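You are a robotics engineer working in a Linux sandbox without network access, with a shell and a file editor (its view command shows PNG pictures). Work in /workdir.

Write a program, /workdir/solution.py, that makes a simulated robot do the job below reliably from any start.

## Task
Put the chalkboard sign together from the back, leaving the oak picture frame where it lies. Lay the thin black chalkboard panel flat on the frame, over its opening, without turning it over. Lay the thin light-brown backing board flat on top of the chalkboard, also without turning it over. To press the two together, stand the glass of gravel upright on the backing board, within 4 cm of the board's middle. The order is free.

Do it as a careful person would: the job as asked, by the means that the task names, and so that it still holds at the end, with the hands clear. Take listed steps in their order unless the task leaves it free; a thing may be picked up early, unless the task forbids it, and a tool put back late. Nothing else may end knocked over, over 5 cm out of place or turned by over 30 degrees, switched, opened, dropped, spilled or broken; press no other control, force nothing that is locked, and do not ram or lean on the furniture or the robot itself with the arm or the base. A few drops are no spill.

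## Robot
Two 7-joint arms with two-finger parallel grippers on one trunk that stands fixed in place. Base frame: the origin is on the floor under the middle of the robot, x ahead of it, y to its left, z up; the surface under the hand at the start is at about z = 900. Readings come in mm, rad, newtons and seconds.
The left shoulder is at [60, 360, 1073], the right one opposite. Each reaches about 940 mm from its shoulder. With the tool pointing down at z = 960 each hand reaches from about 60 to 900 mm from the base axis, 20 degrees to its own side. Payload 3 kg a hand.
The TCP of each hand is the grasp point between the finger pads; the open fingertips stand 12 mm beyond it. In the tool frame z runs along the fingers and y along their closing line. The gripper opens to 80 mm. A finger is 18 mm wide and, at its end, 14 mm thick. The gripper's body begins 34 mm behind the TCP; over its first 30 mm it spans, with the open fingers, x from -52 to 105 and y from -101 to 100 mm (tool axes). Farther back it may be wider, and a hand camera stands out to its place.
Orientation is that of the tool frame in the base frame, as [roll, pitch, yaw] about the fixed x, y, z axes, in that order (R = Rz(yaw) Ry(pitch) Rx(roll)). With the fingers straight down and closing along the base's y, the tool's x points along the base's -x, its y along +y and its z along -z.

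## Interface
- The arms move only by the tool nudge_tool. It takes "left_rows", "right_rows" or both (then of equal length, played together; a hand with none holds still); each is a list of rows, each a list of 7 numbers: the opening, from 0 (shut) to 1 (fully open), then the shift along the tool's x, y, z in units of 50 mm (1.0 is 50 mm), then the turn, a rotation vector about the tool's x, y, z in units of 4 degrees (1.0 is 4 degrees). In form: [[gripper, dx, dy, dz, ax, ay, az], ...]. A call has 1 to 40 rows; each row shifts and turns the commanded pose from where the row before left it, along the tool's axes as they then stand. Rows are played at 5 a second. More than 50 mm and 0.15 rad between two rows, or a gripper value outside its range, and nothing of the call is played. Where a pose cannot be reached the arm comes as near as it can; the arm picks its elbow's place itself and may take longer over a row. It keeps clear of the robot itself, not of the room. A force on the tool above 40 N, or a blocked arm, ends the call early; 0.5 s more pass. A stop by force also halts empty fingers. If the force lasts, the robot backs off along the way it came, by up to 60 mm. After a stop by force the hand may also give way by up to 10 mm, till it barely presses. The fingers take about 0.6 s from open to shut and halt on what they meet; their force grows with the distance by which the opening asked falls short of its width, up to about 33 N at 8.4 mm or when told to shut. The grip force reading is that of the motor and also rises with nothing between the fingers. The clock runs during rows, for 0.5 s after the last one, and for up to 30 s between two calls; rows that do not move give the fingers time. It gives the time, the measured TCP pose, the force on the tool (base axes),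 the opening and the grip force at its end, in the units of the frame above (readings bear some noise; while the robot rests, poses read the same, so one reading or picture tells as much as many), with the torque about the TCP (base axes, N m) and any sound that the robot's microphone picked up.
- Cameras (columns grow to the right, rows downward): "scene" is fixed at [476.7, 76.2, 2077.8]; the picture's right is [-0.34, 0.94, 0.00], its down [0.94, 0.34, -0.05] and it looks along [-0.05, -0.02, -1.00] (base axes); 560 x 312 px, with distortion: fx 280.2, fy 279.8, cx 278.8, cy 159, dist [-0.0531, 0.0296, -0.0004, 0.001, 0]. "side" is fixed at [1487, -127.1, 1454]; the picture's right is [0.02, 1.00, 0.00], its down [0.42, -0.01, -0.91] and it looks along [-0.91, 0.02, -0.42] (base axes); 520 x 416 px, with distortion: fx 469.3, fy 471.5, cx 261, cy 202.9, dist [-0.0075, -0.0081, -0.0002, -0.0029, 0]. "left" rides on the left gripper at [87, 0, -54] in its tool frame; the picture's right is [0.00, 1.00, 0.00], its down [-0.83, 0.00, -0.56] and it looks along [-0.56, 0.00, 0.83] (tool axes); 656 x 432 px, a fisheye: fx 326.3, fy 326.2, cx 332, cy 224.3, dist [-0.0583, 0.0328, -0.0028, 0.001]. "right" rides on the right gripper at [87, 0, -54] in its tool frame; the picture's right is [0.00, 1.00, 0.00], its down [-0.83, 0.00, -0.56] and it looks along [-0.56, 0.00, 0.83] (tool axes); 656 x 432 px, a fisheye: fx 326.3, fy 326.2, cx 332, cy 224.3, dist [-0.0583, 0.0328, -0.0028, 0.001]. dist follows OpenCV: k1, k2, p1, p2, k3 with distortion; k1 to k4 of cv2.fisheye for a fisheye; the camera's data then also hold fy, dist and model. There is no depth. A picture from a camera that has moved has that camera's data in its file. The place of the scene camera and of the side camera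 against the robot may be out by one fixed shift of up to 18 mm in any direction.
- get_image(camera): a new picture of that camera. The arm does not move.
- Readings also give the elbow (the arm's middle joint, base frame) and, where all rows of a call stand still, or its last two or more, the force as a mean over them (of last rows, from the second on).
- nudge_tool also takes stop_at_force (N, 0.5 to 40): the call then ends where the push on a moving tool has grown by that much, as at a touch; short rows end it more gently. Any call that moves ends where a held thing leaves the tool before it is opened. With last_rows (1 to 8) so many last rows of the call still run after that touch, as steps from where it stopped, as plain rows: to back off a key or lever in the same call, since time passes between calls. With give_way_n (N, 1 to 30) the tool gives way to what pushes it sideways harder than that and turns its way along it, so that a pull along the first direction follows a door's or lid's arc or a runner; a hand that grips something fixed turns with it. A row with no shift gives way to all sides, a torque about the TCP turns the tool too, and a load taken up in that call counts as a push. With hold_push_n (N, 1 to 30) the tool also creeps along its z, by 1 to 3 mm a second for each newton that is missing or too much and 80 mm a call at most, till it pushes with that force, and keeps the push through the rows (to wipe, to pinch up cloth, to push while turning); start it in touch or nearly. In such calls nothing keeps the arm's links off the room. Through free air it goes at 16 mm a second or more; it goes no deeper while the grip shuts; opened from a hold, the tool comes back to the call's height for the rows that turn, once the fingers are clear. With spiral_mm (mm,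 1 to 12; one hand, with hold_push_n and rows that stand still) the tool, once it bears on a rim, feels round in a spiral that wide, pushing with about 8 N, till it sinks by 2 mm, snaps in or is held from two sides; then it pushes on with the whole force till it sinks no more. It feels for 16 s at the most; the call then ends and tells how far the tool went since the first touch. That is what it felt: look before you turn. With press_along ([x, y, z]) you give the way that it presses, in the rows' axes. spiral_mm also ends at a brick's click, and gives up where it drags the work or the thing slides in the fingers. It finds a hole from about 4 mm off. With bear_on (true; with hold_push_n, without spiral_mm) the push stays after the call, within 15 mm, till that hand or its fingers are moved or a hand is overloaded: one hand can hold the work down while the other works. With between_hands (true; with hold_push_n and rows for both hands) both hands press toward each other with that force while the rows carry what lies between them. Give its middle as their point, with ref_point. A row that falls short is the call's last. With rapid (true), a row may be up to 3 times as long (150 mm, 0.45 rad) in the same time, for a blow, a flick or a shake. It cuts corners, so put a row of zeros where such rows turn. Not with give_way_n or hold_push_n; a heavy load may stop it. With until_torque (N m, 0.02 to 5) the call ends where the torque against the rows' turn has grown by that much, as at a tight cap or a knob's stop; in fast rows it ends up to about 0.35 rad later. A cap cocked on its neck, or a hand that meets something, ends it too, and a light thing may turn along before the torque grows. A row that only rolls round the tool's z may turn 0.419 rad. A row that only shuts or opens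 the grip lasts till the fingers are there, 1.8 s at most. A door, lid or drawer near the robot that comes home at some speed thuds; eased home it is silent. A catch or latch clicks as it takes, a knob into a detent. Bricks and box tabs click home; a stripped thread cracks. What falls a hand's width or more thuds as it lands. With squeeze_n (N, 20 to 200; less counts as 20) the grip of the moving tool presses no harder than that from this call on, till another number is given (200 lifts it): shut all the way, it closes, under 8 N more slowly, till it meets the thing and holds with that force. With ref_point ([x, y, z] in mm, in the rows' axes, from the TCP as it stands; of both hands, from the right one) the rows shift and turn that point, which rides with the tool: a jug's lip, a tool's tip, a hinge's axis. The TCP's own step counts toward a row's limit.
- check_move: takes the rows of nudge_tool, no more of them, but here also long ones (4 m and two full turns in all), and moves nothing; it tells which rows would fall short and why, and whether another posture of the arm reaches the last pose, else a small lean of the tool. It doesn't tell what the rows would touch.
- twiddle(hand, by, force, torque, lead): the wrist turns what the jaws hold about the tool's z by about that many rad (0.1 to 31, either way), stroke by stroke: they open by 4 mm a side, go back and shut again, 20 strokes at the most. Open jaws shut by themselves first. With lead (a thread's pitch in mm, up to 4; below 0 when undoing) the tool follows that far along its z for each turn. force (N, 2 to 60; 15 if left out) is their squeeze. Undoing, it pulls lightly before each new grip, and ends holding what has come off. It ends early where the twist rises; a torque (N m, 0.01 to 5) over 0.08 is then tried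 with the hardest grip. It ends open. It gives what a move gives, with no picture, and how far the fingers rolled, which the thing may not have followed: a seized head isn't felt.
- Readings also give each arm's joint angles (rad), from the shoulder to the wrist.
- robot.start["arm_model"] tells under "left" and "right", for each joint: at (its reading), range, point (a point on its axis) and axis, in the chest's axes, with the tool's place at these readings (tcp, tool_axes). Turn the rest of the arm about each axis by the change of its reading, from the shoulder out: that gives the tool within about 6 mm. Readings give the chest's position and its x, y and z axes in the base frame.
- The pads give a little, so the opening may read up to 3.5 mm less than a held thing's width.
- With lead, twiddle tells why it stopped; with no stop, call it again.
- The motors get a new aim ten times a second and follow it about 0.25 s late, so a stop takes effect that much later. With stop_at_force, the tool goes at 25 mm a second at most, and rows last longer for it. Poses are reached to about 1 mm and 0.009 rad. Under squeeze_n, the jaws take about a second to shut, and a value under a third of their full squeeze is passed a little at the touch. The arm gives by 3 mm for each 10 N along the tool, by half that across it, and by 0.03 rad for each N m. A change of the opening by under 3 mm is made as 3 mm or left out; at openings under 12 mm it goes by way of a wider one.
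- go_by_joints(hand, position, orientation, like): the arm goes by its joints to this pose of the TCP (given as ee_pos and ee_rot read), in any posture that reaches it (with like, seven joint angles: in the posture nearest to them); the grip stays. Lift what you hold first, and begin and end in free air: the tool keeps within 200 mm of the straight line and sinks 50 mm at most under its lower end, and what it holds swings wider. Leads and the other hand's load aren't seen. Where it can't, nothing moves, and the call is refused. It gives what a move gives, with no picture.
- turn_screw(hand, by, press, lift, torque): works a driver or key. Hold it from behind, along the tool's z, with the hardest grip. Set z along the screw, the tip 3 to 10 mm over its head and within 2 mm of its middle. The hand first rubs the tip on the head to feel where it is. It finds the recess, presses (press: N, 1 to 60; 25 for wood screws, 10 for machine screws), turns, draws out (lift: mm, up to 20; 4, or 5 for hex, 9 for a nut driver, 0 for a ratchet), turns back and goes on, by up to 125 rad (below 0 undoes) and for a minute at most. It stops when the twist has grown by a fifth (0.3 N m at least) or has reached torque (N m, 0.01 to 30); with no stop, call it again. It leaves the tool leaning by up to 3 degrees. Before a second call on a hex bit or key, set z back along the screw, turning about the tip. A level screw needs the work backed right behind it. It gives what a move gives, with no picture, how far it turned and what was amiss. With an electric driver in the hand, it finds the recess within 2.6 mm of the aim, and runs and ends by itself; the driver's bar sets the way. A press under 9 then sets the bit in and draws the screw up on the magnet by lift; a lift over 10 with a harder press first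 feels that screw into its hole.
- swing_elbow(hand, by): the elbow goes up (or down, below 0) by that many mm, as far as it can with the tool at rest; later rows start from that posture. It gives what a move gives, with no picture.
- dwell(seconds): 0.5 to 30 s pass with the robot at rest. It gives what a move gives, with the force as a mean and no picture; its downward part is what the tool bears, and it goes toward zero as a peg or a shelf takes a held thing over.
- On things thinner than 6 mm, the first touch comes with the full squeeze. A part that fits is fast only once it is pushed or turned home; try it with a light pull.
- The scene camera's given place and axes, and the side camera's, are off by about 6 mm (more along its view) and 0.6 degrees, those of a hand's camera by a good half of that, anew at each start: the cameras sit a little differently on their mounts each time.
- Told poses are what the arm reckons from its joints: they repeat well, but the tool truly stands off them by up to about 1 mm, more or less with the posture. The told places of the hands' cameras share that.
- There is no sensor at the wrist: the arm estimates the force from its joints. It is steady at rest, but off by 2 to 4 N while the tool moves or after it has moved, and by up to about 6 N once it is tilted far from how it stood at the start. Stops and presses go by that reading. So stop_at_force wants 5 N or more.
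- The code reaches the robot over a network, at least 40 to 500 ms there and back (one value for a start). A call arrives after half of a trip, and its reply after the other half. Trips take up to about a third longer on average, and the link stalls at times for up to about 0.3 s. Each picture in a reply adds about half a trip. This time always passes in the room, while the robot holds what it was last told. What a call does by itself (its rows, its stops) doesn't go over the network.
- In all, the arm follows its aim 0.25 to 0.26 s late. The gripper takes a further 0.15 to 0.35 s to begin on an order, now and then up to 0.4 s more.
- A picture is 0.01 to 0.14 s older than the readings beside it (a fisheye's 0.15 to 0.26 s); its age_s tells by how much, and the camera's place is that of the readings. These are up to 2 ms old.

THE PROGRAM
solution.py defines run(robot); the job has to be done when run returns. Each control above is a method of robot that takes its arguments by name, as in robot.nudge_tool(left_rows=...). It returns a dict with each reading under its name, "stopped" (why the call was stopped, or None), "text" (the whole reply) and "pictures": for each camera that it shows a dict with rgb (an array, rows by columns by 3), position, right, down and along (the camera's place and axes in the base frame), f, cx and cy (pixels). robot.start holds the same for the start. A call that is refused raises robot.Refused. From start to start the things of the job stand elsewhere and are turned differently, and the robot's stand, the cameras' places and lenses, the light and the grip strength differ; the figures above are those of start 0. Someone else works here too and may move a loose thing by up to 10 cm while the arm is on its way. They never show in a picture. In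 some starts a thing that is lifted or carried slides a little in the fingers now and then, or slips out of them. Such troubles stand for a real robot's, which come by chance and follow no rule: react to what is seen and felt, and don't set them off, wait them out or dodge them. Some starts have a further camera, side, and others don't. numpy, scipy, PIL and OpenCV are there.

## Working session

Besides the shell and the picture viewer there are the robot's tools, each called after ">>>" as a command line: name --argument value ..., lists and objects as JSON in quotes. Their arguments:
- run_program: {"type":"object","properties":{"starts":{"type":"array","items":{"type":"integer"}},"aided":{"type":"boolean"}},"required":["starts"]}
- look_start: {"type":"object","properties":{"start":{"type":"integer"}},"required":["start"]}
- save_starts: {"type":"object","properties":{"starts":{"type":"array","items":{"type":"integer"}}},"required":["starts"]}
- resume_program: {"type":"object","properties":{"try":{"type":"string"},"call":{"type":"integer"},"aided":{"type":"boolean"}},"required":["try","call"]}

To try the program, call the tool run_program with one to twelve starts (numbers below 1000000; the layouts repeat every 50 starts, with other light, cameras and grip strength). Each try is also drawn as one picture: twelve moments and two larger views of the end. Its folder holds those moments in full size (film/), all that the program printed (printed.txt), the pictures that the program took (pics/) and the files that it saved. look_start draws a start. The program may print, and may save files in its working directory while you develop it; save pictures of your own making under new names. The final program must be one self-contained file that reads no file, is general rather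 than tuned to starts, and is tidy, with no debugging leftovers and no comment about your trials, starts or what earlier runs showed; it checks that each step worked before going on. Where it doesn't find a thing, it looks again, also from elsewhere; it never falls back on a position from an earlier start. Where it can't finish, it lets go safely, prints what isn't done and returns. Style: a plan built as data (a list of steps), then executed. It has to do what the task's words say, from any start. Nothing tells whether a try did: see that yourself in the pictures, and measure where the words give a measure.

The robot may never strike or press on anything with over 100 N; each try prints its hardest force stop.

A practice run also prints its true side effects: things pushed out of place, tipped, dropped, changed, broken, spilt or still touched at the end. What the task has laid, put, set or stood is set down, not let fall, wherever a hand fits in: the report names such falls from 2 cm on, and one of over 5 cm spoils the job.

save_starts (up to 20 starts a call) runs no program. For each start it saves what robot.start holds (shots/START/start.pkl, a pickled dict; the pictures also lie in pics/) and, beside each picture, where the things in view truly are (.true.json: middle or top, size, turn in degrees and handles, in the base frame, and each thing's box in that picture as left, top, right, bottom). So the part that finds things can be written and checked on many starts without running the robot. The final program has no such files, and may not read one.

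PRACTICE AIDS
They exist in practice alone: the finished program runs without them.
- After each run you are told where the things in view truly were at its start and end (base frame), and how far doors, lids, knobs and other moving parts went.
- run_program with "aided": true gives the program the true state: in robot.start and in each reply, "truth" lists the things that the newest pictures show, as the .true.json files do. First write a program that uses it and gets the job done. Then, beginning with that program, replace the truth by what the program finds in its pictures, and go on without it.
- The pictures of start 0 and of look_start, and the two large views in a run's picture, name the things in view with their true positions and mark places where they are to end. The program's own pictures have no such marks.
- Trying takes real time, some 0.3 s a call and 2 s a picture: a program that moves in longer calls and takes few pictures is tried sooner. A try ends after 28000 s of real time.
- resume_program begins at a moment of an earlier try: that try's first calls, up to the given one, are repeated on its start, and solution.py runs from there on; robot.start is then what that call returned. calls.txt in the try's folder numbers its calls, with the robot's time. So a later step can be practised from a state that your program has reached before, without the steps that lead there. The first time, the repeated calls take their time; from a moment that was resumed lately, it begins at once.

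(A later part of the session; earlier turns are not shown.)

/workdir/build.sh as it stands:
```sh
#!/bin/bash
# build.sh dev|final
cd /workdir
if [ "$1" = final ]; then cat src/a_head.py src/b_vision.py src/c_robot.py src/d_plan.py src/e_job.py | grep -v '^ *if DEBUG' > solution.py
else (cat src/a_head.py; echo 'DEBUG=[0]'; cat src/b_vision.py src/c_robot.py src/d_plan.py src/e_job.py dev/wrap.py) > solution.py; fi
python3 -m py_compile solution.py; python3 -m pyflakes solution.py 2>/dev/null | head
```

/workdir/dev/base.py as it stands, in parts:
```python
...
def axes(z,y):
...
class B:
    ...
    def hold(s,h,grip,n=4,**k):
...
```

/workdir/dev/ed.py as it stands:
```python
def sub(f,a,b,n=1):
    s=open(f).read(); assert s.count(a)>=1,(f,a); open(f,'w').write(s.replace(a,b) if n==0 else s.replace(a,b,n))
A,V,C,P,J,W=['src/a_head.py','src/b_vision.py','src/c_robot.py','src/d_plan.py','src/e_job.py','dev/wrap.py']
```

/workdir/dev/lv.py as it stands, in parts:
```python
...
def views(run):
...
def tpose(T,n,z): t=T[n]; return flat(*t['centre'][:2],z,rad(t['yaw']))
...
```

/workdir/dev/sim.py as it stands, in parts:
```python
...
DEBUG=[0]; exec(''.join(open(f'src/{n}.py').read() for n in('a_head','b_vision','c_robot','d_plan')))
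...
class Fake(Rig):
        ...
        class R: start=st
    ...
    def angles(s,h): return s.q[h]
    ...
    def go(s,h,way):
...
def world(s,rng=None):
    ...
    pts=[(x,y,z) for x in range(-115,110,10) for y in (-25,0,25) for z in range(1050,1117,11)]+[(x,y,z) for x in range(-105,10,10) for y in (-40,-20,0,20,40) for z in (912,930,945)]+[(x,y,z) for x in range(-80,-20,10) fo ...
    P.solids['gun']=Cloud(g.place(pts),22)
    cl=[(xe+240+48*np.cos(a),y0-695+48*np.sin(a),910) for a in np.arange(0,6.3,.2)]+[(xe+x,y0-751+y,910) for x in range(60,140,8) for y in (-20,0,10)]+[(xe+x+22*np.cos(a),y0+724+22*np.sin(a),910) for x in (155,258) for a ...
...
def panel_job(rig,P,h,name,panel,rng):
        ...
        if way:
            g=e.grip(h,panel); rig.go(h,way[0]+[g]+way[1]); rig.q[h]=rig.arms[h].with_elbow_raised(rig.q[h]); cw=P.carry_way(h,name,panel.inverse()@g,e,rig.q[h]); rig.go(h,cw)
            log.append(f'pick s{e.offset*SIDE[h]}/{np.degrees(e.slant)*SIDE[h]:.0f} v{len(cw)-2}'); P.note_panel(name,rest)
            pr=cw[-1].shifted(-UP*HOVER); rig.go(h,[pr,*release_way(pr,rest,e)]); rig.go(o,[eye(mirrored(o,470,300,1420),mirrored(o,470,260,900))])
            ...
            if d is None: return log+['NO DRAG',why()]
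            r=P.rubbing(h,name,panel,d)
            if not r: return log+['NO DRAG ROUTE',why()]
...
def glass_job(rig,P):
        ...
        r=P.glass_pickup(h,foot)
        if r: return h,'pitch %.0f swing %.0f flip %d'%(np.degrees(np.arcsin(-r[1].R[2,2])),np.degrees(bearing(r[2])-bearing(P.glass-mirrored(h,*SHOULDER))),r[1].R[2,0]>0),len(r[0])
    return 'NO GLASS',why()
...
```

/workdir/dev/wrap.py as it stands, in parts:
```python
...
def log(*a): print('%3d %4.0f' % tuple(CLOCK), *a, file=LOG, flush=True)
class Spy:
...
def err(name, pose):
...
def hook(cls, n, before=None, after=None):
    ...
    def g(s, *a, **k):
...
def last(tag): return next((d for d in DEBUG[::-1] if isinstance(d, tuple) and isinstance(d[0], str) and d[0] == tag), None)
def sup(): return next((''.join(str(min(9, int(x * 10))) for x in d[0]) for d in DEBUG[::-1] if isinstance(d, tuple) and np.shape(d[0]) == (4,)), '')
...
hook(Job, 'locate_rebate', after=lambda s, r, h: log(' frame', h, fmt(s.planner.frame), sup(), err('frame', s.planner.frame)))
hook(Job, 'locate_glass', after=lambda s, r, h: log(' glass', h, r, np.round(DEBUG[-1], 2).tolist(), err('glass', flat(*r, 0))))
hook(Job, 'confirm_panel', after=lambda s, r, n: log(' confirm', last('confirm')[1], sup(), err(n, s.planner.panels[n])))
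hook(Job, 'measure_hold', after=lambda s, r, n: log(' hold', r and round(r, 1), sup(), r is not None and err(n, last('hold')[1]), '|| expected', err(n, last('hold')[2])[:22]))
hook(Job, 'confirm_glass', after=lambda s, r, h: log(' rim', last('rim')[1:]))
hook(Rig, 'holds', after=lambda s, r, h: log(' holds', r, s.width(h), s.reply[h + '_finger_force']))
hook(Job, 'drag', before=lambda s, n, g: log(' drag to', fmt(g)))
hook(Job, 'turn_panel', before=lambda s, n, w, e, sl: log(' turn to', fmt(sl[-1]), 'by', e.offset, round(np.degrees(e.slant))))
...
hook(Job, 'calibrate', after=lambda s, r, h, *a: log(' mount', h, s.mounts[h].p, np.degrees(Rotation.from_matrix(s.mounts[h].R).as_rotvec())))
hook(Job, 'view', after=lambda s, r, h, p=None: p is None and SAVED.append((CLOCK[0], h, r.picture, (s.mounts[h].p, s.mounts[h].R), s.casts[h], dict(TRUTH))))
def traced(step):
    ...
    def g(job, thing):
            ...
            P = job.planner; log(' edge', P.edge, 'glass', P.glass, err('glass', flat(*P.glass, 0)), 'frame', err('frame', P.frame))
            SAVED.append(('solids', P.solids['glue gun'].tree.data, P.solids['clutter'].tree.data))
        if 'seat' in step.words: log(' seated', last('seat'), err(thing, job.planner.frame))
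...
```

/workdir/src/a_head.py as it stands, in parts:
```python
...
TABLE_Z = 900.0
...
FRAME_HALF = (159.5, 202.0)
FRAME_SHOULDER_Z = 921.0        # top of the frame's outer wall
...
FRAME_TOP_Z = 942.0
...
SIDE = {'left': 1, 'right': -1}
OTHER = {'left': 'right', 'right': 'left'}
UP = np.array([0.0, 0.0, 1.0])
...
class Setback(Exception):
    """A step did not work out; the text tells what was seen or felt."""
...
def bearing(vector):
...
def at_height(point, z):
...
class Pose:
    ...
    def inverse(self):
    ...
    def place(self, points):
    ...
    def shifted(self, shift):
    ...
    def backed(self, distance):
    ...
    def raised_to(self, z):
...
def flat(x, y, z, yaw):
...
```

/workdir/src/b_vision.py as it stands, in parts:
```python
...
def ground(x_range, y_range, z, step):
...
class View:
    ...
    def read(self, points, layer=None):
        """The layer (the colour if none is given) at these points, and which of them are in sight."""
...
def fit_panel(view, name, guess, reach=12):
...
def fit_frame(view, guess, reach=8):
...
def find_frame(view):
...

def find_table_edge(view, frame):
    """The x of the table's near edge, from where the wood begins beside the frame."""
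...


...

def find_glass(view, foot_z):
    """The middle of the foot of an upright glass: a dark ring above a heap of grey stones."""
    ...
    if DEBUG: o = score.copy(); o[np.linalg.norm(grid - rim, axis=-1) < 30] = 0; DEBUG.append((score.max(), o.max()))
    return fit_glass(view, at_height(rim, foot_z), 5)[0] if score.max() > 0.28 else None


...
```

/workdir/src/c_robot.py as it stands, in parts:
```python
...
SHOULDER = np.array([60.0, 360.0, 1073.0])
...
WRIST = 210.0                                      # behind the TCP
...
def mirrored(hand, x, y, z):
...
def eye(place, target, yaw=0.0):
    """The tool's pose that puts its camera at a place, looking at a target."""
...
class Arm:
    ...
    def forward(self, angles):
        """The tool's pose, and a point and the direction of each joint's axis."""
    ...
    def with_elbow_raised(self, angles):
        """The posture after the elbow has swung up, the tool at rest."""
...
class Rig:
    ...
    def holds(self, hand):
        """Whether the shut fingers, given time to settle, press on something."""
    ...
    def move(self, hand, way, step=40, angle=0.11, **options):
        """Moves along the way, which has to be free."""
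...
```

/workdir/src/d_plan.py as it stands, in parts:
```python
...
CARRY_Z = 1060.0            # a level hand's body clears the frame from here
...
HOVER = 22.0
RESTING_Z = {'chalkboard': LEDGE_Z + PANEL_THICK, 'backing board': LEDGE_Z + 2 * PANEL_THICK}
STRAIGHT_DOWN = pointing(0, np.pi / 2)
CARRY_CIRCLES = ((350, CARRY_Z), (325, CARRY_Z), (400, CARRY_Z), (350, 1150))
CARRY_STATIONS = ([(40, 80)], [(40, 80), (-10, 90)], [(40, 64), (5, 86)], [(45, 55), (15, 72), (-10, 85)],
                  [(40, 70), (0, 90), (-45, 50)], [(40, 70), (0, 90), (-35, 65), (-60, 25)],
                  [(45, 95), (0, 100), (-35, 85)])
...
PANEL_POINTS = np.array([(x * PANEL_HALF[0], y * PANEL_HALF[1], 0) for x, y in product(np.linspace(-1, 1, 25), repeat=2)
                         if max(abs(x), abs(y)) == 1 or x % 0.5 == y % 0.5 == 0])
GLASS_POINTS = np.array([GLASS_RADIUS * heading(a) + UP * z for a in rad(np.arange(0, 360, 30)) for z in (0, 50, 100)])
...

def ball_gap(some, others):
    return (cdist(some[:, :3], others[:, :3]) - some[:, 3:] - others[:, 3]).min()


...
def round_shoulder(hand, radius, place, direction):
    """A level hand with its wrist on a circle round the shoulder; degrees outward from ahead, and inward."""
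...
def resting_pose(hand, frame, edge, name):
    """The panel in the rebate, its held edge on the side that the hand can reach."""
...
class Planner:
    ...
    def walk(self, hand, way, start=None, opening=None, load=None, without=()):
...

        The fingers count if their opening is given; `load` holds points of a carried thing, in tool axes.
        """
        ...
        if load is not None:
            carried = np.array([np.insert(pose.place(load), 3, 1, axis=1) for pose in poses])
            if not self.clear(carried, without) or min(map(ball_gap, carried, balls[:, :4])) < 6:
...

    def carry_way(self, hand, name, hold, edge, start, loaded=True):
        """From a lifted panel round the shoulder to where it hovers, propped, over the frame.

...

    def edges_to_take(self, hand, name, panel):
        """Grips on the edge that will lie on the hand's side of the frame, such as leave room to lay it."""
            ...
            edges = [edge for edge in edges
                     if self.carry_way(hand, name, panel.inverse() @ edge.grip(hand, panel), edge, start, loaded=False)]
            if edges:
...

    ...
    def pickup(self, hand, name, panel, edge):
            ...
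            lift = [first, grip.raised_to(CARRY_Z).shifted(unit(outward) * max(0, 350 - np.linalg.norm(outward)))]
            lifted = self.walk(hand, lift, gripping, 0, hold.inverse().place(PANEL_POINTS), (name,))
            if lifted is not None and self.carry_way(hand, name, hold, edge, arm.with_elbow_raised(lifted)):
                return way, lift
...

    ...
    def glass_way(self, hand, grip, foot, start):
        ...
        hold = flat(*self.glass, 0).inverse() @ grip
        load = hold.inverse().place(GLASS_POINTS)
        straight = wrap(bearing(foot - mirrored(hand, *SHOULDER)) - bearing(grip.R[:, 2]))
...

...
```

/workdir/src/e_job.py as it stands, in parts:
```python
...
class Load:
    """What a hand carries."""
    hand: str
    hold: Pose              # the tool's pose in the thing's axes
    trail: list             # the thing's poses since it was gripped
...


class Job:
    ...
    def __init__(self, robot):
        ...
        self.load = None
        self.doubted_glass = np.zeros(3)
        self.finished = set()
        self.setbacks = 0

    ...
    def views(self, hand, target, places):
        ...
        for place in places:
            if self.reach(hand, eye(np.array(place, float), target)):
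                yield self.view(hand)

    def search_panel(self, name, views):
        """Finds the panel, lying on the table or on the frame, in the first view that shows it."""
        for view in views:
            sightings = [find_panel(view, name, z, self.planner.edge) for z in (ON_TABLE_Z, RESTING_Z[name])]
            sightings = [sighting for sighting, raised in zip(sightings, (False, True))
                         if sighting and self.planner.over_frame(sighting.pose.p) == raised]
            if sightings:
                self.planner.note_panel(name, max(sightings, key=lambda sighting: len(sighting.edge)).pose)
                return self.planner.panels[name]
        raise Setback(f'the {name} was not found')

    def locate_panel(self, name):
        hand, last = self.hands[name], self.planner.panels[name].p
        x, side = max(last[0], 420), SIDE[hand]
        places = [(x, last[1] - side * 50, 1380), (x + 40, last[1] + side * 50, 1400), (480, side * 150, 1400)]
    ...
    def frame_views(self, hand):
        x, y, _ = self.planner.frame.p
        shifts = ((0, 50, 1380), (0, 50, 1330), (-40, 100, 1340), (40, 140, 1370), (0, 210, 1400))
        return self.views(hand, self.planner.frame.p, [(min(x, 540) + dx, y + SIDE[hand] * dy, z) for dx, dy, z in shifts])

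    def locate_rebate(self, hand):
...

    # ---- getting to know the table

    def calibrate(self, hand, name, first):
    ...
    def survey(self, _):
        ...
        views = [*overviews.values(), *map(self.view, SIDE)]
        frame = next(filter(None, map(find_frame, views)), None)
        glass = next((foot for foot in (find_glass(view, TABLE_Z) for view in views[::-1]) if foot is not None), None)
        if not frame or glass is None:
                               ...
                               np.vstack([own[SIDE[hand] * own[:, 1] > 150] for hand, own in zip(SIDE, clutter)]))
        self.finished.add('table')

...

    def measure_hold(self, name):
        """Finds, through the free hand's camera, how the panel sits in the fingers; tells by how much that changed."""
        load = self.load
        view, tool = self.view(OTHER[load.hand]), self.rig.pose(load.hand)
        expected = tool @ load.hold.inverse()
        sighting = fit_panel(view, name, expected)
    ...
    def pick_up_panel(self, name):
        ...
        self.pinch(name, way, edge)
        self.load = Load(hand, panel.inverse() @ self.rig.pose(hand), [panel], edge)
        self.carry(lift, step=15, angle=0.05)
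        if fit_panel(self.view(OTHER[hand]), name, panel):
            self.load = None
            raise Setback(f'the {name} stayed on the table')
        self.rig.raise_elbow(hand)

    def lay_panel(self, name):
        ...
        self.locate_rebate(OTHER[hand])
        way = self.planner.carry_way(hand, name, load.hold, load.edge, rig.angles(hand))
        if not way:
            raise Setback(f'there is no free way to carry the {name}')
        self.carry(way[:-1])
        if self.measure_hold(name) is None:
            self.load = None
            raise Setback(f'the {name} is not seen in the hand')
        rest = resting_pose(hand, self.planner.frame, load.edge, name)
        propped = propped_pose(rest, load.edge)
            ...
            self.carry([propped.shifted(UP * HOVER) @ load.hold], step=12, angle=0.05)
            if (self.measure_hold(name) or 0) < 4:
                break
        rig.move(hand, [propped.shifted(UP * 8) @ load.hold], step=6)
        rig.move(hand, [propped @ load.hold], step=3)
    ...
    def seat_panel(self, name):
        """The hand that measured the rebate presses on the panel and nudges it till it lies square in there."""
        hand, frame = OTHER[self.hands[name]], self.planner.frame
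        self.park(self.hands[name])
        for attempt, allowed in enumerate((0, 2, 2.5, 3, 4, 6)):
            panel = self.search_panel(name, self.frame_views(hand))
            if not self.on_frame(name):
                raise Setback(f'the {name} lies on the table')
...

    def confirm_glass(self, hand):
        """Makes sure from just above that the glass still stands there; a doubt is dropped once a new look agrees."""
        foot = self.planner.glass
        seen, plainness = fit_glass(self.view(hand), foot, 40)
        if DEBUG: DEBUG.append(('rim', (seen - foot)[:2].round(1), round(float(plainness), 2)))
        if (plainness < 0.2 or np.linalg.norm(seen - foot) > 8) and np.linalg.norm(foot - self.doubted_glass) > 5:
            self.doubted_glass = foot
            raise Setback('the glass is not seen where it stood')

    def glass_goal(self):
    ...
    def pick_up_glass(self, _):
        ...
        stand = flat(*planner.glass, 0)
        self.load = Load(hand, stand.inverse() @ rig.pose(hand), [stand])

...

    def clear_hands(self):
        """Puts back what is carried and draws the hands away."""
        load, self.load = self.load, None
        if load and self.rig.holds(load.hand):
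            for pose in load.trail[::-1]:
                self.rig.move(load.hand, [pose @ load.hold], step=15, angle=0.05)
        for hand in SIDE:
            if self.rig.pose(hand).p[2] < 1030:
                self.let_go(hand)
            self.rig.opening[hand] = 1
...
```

```bash
cd /workdir; python3 - <<'EOF'
exec(open('dev/ed.py').read())
s=open(P).read()
a=s.index('    def carry_way('); b=s.index('    def edges_to_take(')
s=s[:a]+'''    def carry_way(self, hand, name, hold, edge, start, room=None):
        """From a lifted panel round the shoulder, over the table if it can be, to where it hovers over the frame.

        `hold` is the tool's pose on the panel, and `room` what is kept free round the panel, if that is to count.
        There is no way unless the panel can be laid at its end.
        """
        rest = resting_pose(hand, self.frame, edge, name)
        propped = propped_pose(rest, edge) @ hold
        load = None if room is None else np.insert(hold.inverse().place(PANEL_POINTS), 3, room, axis=1)
        here = self.rig.arms[hand].forward(start)[0]
        behind = here.backed(WRIST).p[0] < SHOULDER[0] + 50
        lead_in = [(70, 3 - SIDE[hand] * np.degrees(bearing(here.R[:, 2])))] if behind else []
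        rounds = [[round_shoulder(hand, radius, *station).raised_to(z) for station in lead_in + stations]
                  for (radius, z), stations in product(CARRY_CIRCLES, CARRY_STATIONS)]

        def risk(poses):
            inside = min((pose @ hold.inverse()).p[0] for pose in poses) - self.edge
            return poses[0].p[2] > CARRY_Z, max(70 - inside, 0) // 20

        for poses in sorted(rounds, key=risk):
            z = poses[0].p[2]
            way = [here.raised_to(z), *poses, Pose(at_height(propped.p, z), (rest @ hold).R), propped.shifted(UP * HOVER)]
            posture = self.walk(hand, way, start, 0, load, (name,))
            if posture is not None:
                laying = [propped, *release_way(propped, rest, edge)]
                return way if self.walk(hand, laying, posture, without=(name, 'chalkboard')) is not None else None
        return None

'''+s[b:]
open(P,'w').write(s)
sub(P,'edge, start, loaded=False)]','edge, start)]')
sub(P,'CARRY_CIRCLES = ((350, CARRY_Z), (325, CARRY_Z), (400, CARRY_Z), (350, 1150))','CARRY_CIRCLES = ((350, CARRY_Z), (325, CARRY_Z), (400, CARRY_Z), (450, CARRY_Z), (350, 1150), (420, 1150))')
sub(P,'''`load` holds points of a carried thing, in tool axes.''','''`load` holds balls that fill a carried thing, in tool axes.''')
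sub(P,'''np.array([np.insert(pose.place(load), 3, 1, axis=1) for pose in poses])''','''np.array([np.column_stack([pose.place(load[:, :3]), load[:, 3]]) for pose in poses])''')
sub(P,'''            lifted = self.walk(hand, lift, gripping, 0, hold.inverse().place(PANEL_POINTS), (name,))
            if lifted is not None and self.carry_way(hand, name, hold, edge, arm.with_elbow_raised(lifted)):''','''            lifted = self.walk(hand, lift, gripping, 0, carried_balls(hold, PANEL_POINTS), (name,))
            if lifted is not None and self.carry_way(hand, name, hold, edge, arm.with_elbow_raised(lifted), 1):''')
sub(P,'''np.insert(hold.inverse().place(PANEL_POINTS), 3, room, axis=1)''','''carried_balls(hold, PANEL_POINTS, room)''')
sub(P,'''load = hold.inverse().place(GLASS_POINTS)''','''load = carried_balls(hold, GLASS_POINTS)''')
sub(P,'''def ball_gap(''','''def carried_balls(hold, points, radius=1):
    return np.insert(hold.inverse().place(points), 3, radius, axis=1)


def ball_gap(''')
sub(J,'''        way = self.planner.carry_way(hand, name, load.hold, load.edge, rig.angles(hand))
''','''        ways = (self.planner.carry_way(hand, name, load.hold, load.edge, rig.angles(hand), room) for room in (1, -3))
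        way = next(filter(None, ways), None)
''')
sub(J,'''    hand: str
    hold: Pose ''','''    name: str
    hand: str
    hold: Pose ''')
sub(J,'Load(hand, panel.inverse()','Load(name, hand, panel.inverse()')
sub(J,'Load(hand, stand.inverse()',"Load('glass', hand, stand.inverse()")
sub(J,'''        if load and self.rig.holds(load.hand):
            for pose in load.trail[::-1]:
                self.rig.move(load.hand, [pose @ load.hold], step=15, angle=0.05)
''','''        if load and self.rig.holds(load.hand):
            for pose in load.trail[::-1]:
                self.rig.move(load.hand, [pose @ load.hold], step=15, angle=0.05)
        elif load:
            self.note_fall(load)
''')
sub(J,'''    def clear_hands(self):''','''    def note_fall(self, load):
        """Notes a thing that has slipped out as lying under the place where the hand lost it."""
        lost = self.rig.pose(load.hand) @ load.hold.inverse()
        raised = self.planner.over_frame(lost.p)
        if load.name == 'glass':
            self.planner.note_glass(at_height(lost.p, RESTING_Z['backing board'] if raised else TABLE_Z))
        else:
            self.planner.note_panel(load.name, flat(*lost.p[:2], FRAME_TOP_Z if raised else ON_TABLE_Z, lost.yaw))

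    def clear_hands(self):''')
sub(J,'''            if self.reach(hand, eye(np.array(place, float), target)):
                yield self.view(hand)
''','''            if self.reach(hand, eye(np.array(place, float), target)):
                view = self.view(hand)
                self.notice_changes(view)
                yield view

    def notice_changes(self, view):
        """Notes the frame and the glass anew if the view shows them in other places."""
        planner = self.planner
        frame = None if fit_frame(view, planner.frame) else find_frame(view)
        if frame and mismatch(frame.pose, planner.frame) > 20:
            if DEBUG: DEBUG.append(('changed', 'frame', frame.pose.p))
            planner.note_frame(frame.pose)
        foot = find_glass(view, TABLE_Z, least=0.45)
        if foot is not None and not planner.over_frame(foot) and np.linalg.norm(foot - planner.glass) > 15:
            if DEBUG: DEBUG.append(('changed', 'glass', foot))
            planner.note_glass(foot)
''')
sub(V,'def find_glass(view, foot_z):','def find_glass(view, foot_z, least=0.3):')
sub(V,'if score.max() > 0.28 else None','if score.max() > least else None')
sub(W,'''hook(Job, 'drag',''','''hook(Job, 'notice_changes', before=lambda s, v: DEBUG.append(('changed',)), after=lambda s, r, v: len(last('changed')) > 1 and log(' CHANGED', last('changed')))
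hook(Job, 'drag',''')
sub(W,"np.round(DEBUG[-1], 2).tolist()","'%.2f %.2f' % DEBUG[-1]")
sub('dev/sim.py',"e,rig.q[h]); rig.go(h,cw)","e,rig.q[h],1); rig.go(h,cw)")
sub('dev/sim.py',"v{len(cw)-2}')","in{min((p@g.inverse()@panel).p[0] for p in cw)-P.edge:.0f}z{cw[1].p[2]:.0f}')")
sub('dev/sim.py',"P.rubbing(h,name,panel,d)","P.rubbing(h,panel,d,1)")
sub('dev/sim.py',"P.solids['gun']","P.solids['glue gun']")
sub('dev/sim.py',"np.degrees(np.arcsin(-r[1].R[2,2])),np.degrees(bearing(r[2])-","np.degrees(np.arcsin(-r[2].R[2,2])),np.degrees(bearing(r[2].p-r[1].p)-")
EOF
(python3 dev/sim.py $(seq 0 14) > v/s1.txt 2>&1 &  python3 dev/sim.py $(seq 15 29) > v/s2.txt 2>&1; wait); cat v/s1.txt v/s2.txt | sed -E 's/(drag|turn) [^a-z|]*/\1 /g; s/drag /d/g; s/turn /t/g'
```

```text
0 dtpick s-25/-10 in15z1060 || dtpick s0/0 in38z1060 || left pitch 80 swing 0 flip 0 1 6 0
1 dtpick s0/0 in38z1060 || dtpick s0/0 in38z1060 || right pitch 55 swing -0 flip 0 1 4 0
2 dtpick s0/0 in38z1060 || dtpick s0/0 in38z1060 || left pitch 55 swing 65 flip 0 1 4 3
3 dtpick s0/0 in38z1060 || dtpick s0/0 in38z1060 || left pitch 65 swing -0 flip 0 1 4 0
4 dtpick s0/0 in38z1150 || dttpick s0/0 in38z1060 || left pitch 80 swing 0 flip 0 1 4 0
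5 dtpick s0/0 in39z1060 || dttpick s0/0 in38z1060 || right pitch 80 swing -0 flip 0 1 4 0
6 dpick s-25/-10 in33z1150 || dttpick s0/0 in38z1060 || right pitch 80 swing 0 flip 0 1 5 0
7 dtpick s0/0 in38z1060 || dtpick s0/0 in38z1060 || right pitch 65 swing -0 flip 0 1 5 0
8 dtpick s-25/-10 in51z1150 || dtpick s0/0 in38z1060 || left pitch 80 swing 0 flip 0 2 7 0
9 dtpick s0/0 in38z1060 || dtpick s0/0 in38z1060 || right pitch 65 swing -0 flip 0 1 5 0
10 dtpick s0/0 in38z1060 || dtpick s0/0 in38z1060 || left pitch 65 swing 0 flip 0 1 5 0
11 dtpick s0/0 in44z1060 || dtpick s0/0 in38z1060 || right pitch 55 swing 0 flip 0 1 5 0
12 dtpick s0/0 in38z1060 || dtpick s0/0 in38z1060 || right pitch 80 swing 0 flip 0 1 5 0
13 dtpick s0/0 in38z1060 || dtpick s0/0 in38z1060 || right pitch 45 swing 0 flip 0 1 3 0
14 dttpick s0/0 in38z1060 || dtpick s0/0 in38z1060 || right pitch 65 swing 0 flip 0 1 6 0
15 dtpick s25/10 in47z1150 || dtpick s-40/-15 in49z1060 || left pitch 65 swing -0 flip 0 1 10 0
16 dtpick s-40/-15 in54z1060 || dtpick s-40/-15 in62z1060 || left pitch 55 swing 0 flip 0 1 3 0
17 dtpick s0/0 in38z1060 || dtpick s0/0 in38z1060 || right pitch 80 swing -0 flip 0 1 4 0
18 dtpick s0/0 in38z1150 || dtpick s0/0 in38z1060 || left pitch 80 swing -0 flip 0 1 5 0
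19 dtpick s0/0 in38z1060 || dtpick s0/0 in38z1060 || right pitch 80 swing -0 flip 0 1 4 0
20 dttpick s40/15 in49z1060 || dttpick s-25/-10 in60z1060 || right pitch 65 swing 0 flip 0 1 18 0
21 dpick s-25/-10 in32z1150 || dttpick s-25/-10 in50z1060 || left pitch 55 swing -0 flip 0 1 6 0
22 dtpick s0/0 in38z1060 || dtpick s0/0 in38z1060 || left pitch 80 swing -0 flip 0 1 5 0
23 dtpick s-40/-15 in43z1150 || dtpick s-25/-10 in49z1060 || right pitch 80 swing -0 flip 0 1 6 0
24 dtpick s0/0 in39z1060 || dtpick s0/0 in38z1060 || right pitch 80 swing -0 flip 0 1 5 0
25 dtpick s0/0 in44z1060 || dtpick s0/0 in38z1060 || left pitch 65 swing 0 flip 0 1 5 0
26 dtpick s25/10 in53z1150 || dtpick s-40/-15 in34z1060 || right pitch 55 swing 0 flip 0 1 11 0
27 dtpick s0/0 in38z1060 || dtdpick s0/0 in44z1060 || left pitch 65 swing 0 flip 0 1 6 0
28 dtpick s0/0 in38z1060 || dtpick s0/0 in38z1060 || right pitch 80 swing -0 flip 0 1 5 0
29 dtpick s60/15 in38z1060 || dtpick s0/0 in38z1060 || right pitch 65 swing 0 flip 0 1 12 0
```

```bash
cd /workdir; cat > dev/tn.py <<'EOF'
exec(open('dev/lv.py').read())
for r in sys.argv[1:]:
    V=views(r); out=[]; T0={}
    for k in sorted(V): 
        for n,t in V[k][2].items(): T0.setdefault(n,t)
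    f=tpose(T0,'oak picture frame',937); g=at_height(T0['glass of gravel']['centre'],900)
    sc=[]
    for k in sorted(V)[:-1]:
        h,v,T=V[k]
        b=None if fit_frame(v,f) else find_frame(v)
        if b and np.linalg.norm((b.pose.p-f.p)[:2])>12: out.append(f'F{k} {b.pose.p}')
        foot=find_glass(v,900,0.2)
        if foot is not None:
            ok=np.linalg.norm(foot-g)<12
            if not ok: out.append(f'G{k} {foot} {DEBUG[-1][0]:.2f}')
            elif k<23: sc.append('%.2f'%DEBUG[-1][0])
    print(r[-2:],*sc,'|',*out,flush=True)
EOF
(python3 dev/tn.py runs/017_start{58,65,66,70,73} > v/s1.txt 2>&1 & python3 dev/tn.py runs/017_start{76,77,79} runs/015_start{50,56,71} > v/s2.txt 2>&1; wait); cat v/s1.txt v/s2.txt | cut -c1-330
```

```text
58 0.55 0.74 0.75 | G63 [622.5 589.5 900. ] 0.26 G104 [ 529.5 -604.5  900. ] 0.27 G112 [ 529.5 -604.5  900. ] 0.25 G118 [ 541. -602.  900.] 0.22 G121 [ 532.  -599.5  900. ] 0.26 G126 [ 538.5 -594.5  900. ] 0.25 G143 [ 531.  -599.5  900. ] 0.30 G150 [ 530.5 -600.5  900. ] 0.33
65 0.72 0.72 | G17 [ 823. -337.  900.] 0.20 G120 [ 303.5 -626.   900. ] 0.23
66 0.75 0.80 |
70 0.56 0.69 | G113 [ 534. -600.  900.] 0.22 G122 [ 532.  -599.5  900. ] 0.21 G128 [ 532.5 -601.   900. ] 0.22 G138 [ 825. -465.  900.] 0.27
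73 0.66 0.44 0.53 |
76 0.70 0.83 | G62 [692.5 530.5 900. ] 0.20
77 0.76 0.81 | F22 [432.3  36.6 921. ] G102 [ 491.5 -558.   900. ] 0.21 G110 [ 486.  -558.5  900. ] 0.21 G118 [ 487.5 -559.   900. ] 0.24 G140 [ 489.5 -559.5  900. ] 0.26 G146 [ 491. -557.  900.] 0.20 G172 [ 482.  -547.5  900. ] 0.25 G179 [ 486.5 -546.5  900. ] 0.23 G186 [ 487.5 -548.   900. ] 0.24
79 0.59 0.76 | G38 [301.5 531.5 900. ] 0.22 G46 [300. 530. 900.] 0.20 G101 [ 666. -518.  900.] 0.21
50 0.79 0.78 |
56 0.60 0.49 0.50 | F25 [426.8  40.9 921. ]
71 0.72 0.70 | G56 [615. 601. 900.] 0.22 G126 [ 492.5 -561.5  900. ] 0.20
```

```bash
cd /workdir; python3 - <<'EOF'
exec(open('dev/ed.py').read())
sub(V,'def find_glass(view, foot_z, least=0.3):','def find_glass(view, foot_z, least=0.37):')
sub(V,'''def find_table_edge(''','''def frame_unmoved(before, after, frame):
    """Whether at least one of the frame's corners looks the same in two views from one place."""
    agreement = 0
    for signs in product((1, -1), repeat=2):
        patch = frame.place((ground((-25, 20), (-25, 20), 0, 1) + (*FRAME_HALF, 0)) * (*signs, 0))
        patch[..., 2] = FRAME_SHOULDER_Z
        (old, seen), (new, _) = (view.read(patch, view.dark_lines) for view in (before, after))
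        if seen.all():
            agreement = max(agreement, np.corrcoef(old.ravel(), new.ravel())[0, 1])
    if DEBUG: DEBUG.append(('unmoved', agreement))
    return agreement > 0.6


def find_table_edge(''')
EOF
cat > dev/tf.py <<'EOF'
exec(open('dev/lv.py').read())
import re,copy
for r in sorted(glob.glob('runs/017*'))+sorted(glob.glob('runs/015*')):
    V=views(r); out=[]
    for l in open(r+'/log.txt'):
        m=re.match(r'\s*(\d+)\s+\d+\s+(hold|frame) ',l)
        if m and int(m[1]) in V:
            h,v,T=V[int(m[1])]; f=tpose(T,'oak picture frame',921)
            if m[2]=='frame': v0=v; continue
            frame_unmoved(v0,v,f); a=DEBUG[-1][1]; w=0
            for d in ((10,0,0),(0,10,0),(-30,0,0),(0,-30,0),(50,50,0)):
                u=copy.copy(v0); u.camera=v0.camera.shifted(np.array(d)); frame_unmoved(u,v,f); w=max(w,DEBUG[-1][1])
            out.append('%.2f/%.2f'%(a,w))
    ks=[k for k in sorted(V) if k<=22]; ks=ks[:2]+ks[-2:]; f=tpose(V[ks[-1]][2],'oak picture frame',921)
    ss=[find_frame(V[k][1]) for k in ks]
    print(r[-2:],*out,'|',*['%d:%.0f'%(len(s.edge),np.linalg.norm((s.pose.p-f.p)[:2])) if s else '-' for s in ss])
EOF
python3 dev/tf.py
```

```text
58 0.72/0.72 0.98/0.72 0.76/0.79 0.98/0.64 | - - 41:3 -
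65 0.09/0.18 0.13/0.21 0.00/0.05 0.98/0.31 | - - 60:1 49:3
66 0.00/0.10 0.97/0.18 0.38/0.17 0.95/0.08 | - - 53:4 47:2
70 0.00/0.14 0.15/0.38 0.00/0.19 0.94/0.26 | - - 53:7 48:2
73 0.07/0.13 0.97/0.49 0.01/0.17 0.88/0.22 | - - 46:5 -
76 0.08/0.09 0.93/0.25 0.06/0.09 0.01/0.19 | - - 71:2 56:3
77 0.80/0.78 0.96/0.77 0.03/0.16 0.98/0.85 | - - - 44:14
79 0.82/0.40 0.97/0.40 0.38/0.23 0.87/0.35 | - - 77:2 67:0
50 0.03/0.08 0.93/0.45 0.10/0.64 0.93/0.62 | - - 55:7 44:2
56 0.06/0.09 0.98/0.77 0.00/0.10 0.98/0.82 | - - - -
65 0.01/0.10 0.03/0.20 0.03/0.15 0.97/0.30 | - - 61:1 57:11
71 0.25/0.22 0.91/0.45 0.00/0.04 0.96/0.37 | - - - -
```

```bash
cd /workdir; python3 - <<'EOF'
exec(open('dev/ed.py').read())
s=open(V).read(); a=s.index('def frame_unmoved('); b=s.index('def find_table_edge('); open(V,'w').write(s[:a]+s[b:])
s=open(J).read(); a=s.index('    def notice_changes('); b=s.index('    def search_panel('); s=s[:a]+'''    def notice_glass(self, view):
        """Notes the glass anew if the view plainly shows it in another place on the table."""
        planner, foot = self.planner, find_glass(view, TABLE_Z, least=0.45)
        if foot is not None and not planner.over_frame(foot) and np.linalg.norm(foot - planner.glass) > 15:
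            if DEBUG: DEBUG.append(('changed', 'glass', foot))
            planner.note_glass(foot)

'''+s[b:]; open(J,'w').write(s)
sub(J,'self.notice_changes(view)','self.notice_glass(view)')
sub(W,"'notice_changes'","'notice_glass'")
sub(J,'''        x, y, _ = self.planner.frame.p
        shifts = ((0, 50, 1380), (0, 50, 1330), (-40, 100, 1340), (40, 140, 1370), (0, 210, 1400))
        return self.views(hand, self.planner.frame.p, [(min(x, 540) + dx, y + SIDE[hand] * dy, z) for dx, dy, z in shifts])
''','''        """Views of the frame from above; if one shows it in another place, that is noted."""
        frame = self.planner.frame
        places = [mirrored(hand, *place) + (min(frame.p[0], 540), frame.p[1], 0)
                  for place in ((0, 50, 1380), (0, 50, 1330), (-40, 100, 1340), (40, 140, 1370), (0, 210, 1400))]
        for view in self.views(hand, frame.p, places):
            moved = None if fit_frame(view, frame) else find_frame(view)
            if moved and mismatch(moved.pose, frame) > 20:
                if DEBUG: log(' CHANGED frame', moved.pose.p)
                self.planner.note_frame(moved.pose)
            yield view
''')
sub(J,'''        hand, frame = OTHER[self.hands[name]], self.planner.frame
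''','''        hand = OTHER[self.hands[name]]
''')
sub(J,'''            panel = self.search_panel(name, self.frame_views(hand))
''','''            panel, frame = self.search_panel(name, self.frame_views(hand)), self.planner.frame
''')
sub(J,'''        frame = next(filter(None, map(find_frame, views)), None)
''','''        frame = max(filter(None, map(find_frame, views)), key=lambda sighting: len(sighting.edge), default=None)
''')
sub(J,'''        self.finished.add('table')''','''        self.park('left')
        self.locate_rebate('right')
        self.finished.add('table')''')
sub(J,'''    def confirm_glass(self, hand):
        """Makes sure from just above that the glass still stands there; a doubt is dropped once a new look agrees."""
''','''    def confirm_glass(self, hand):
        """Makes sure from just above that the glass still stands where it was measured."""
''')
sub(J,'''        if (plainness < 0.2 or np.linalg.norm(seen - foot) > 8) and np.linalg.norm(foot - self.doubted_glass) > 5:
            self.doubted_glass = foot
            raise Setback('the glass is not seen where it stood')
''','''        if plainness < 0.2 or np.linalg.norm(seen - foot) > 8:
            self.doubt('glass', foot)
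''')
sub(J,'''        self.doubted_glass = np.zeros(3)
''','''        self.doubts = {}
''')
sub(J,'''    # ---- getting to know the table
''','''    def doubt(self, name, place):
        """A thing is not seen in its place: a setback, unless it was measured there once more after such a doubt."""
        if np.linalg.norm(place - self.doubts.get(name, 0)) > 5:
            self.doubts[name] = place
            raise Setback(f'the {name} is not seen where it was')

    # ---- getting to know the table
''')
sub(J,'''    def measure_hold(self, name):
        """Finds, through the free hand's camera, how the panel sits in the fingers; tells by how much that changed."""
        load = self.load
        view, tool = self.view(OTHER[load.hand]), self.rig.pose(load.hand)
''','''    def measure_hold(self, view):
        """Finds how the carried panel sits in the fingers and tells by how much that changed; None if it isn't seen."""
        load = self.load
        name, tool = load.name, self.rig.pose(load.hand)
''')
sub(J,'''        if self.measure_hold(name) is None:
            self.load = None
            raise Setback(f'the {name} is not seen in the hand')
''','''        if self.measure_hold(self.view(OTHER[hand])) is None:
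            raise Setback(f'the {name} is not seen in the hand')
''')
sub(J,'''            if (self.measure_hold(name) or 0) < 4:
                break
''','''            view = self.view(OTHER[hand])
            if (self.measure_hold(view) or 0) < 4:
                break
        if name == 'chalkboard' and not fit_frame(view, self.planner.frame):
            self.doubt('frame', self.planner.frame.p)
''')
sub(J,'''        if fit_panel(self.view(OTHER[hand]), name, panel):
            self.load = None
            raise Setback(f'the {name} stayed on the table')
''','''        if not self.rig.holds(hand):
            raise Setback(f'the {name} did not come along')
        self.measure_hold(self.view(OTHER[hand]))
''')
sub(W,"hook(Job, 'measure_hold', after=lambda s, r, n: log(' hold', r and round(r, 1), sup(), r is not None and err(n, last('hold')[1]), '|| expected', err(n, last('hold')[2])[:22]))",
 "hook(Job, 'measure_hold', after=lambda s, r, v: log(' hold', r and round(r, 1), sup(), r is not None and err(s.load.name, last('hold')[1]), '|| expected', err(s.load.name, last('hold')[2])[:22]))")
sub(W,"after=lambda s, r, h, p=None: p is None and SAVED.append((CLOCK[0], h,","after=lambda s, r, h, p=None: SAVED.append((CLOCK[0] if p is None else -1 - (h == 'left'), h,")
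EOF
./build.sh dev
```

```text
(no output)
```

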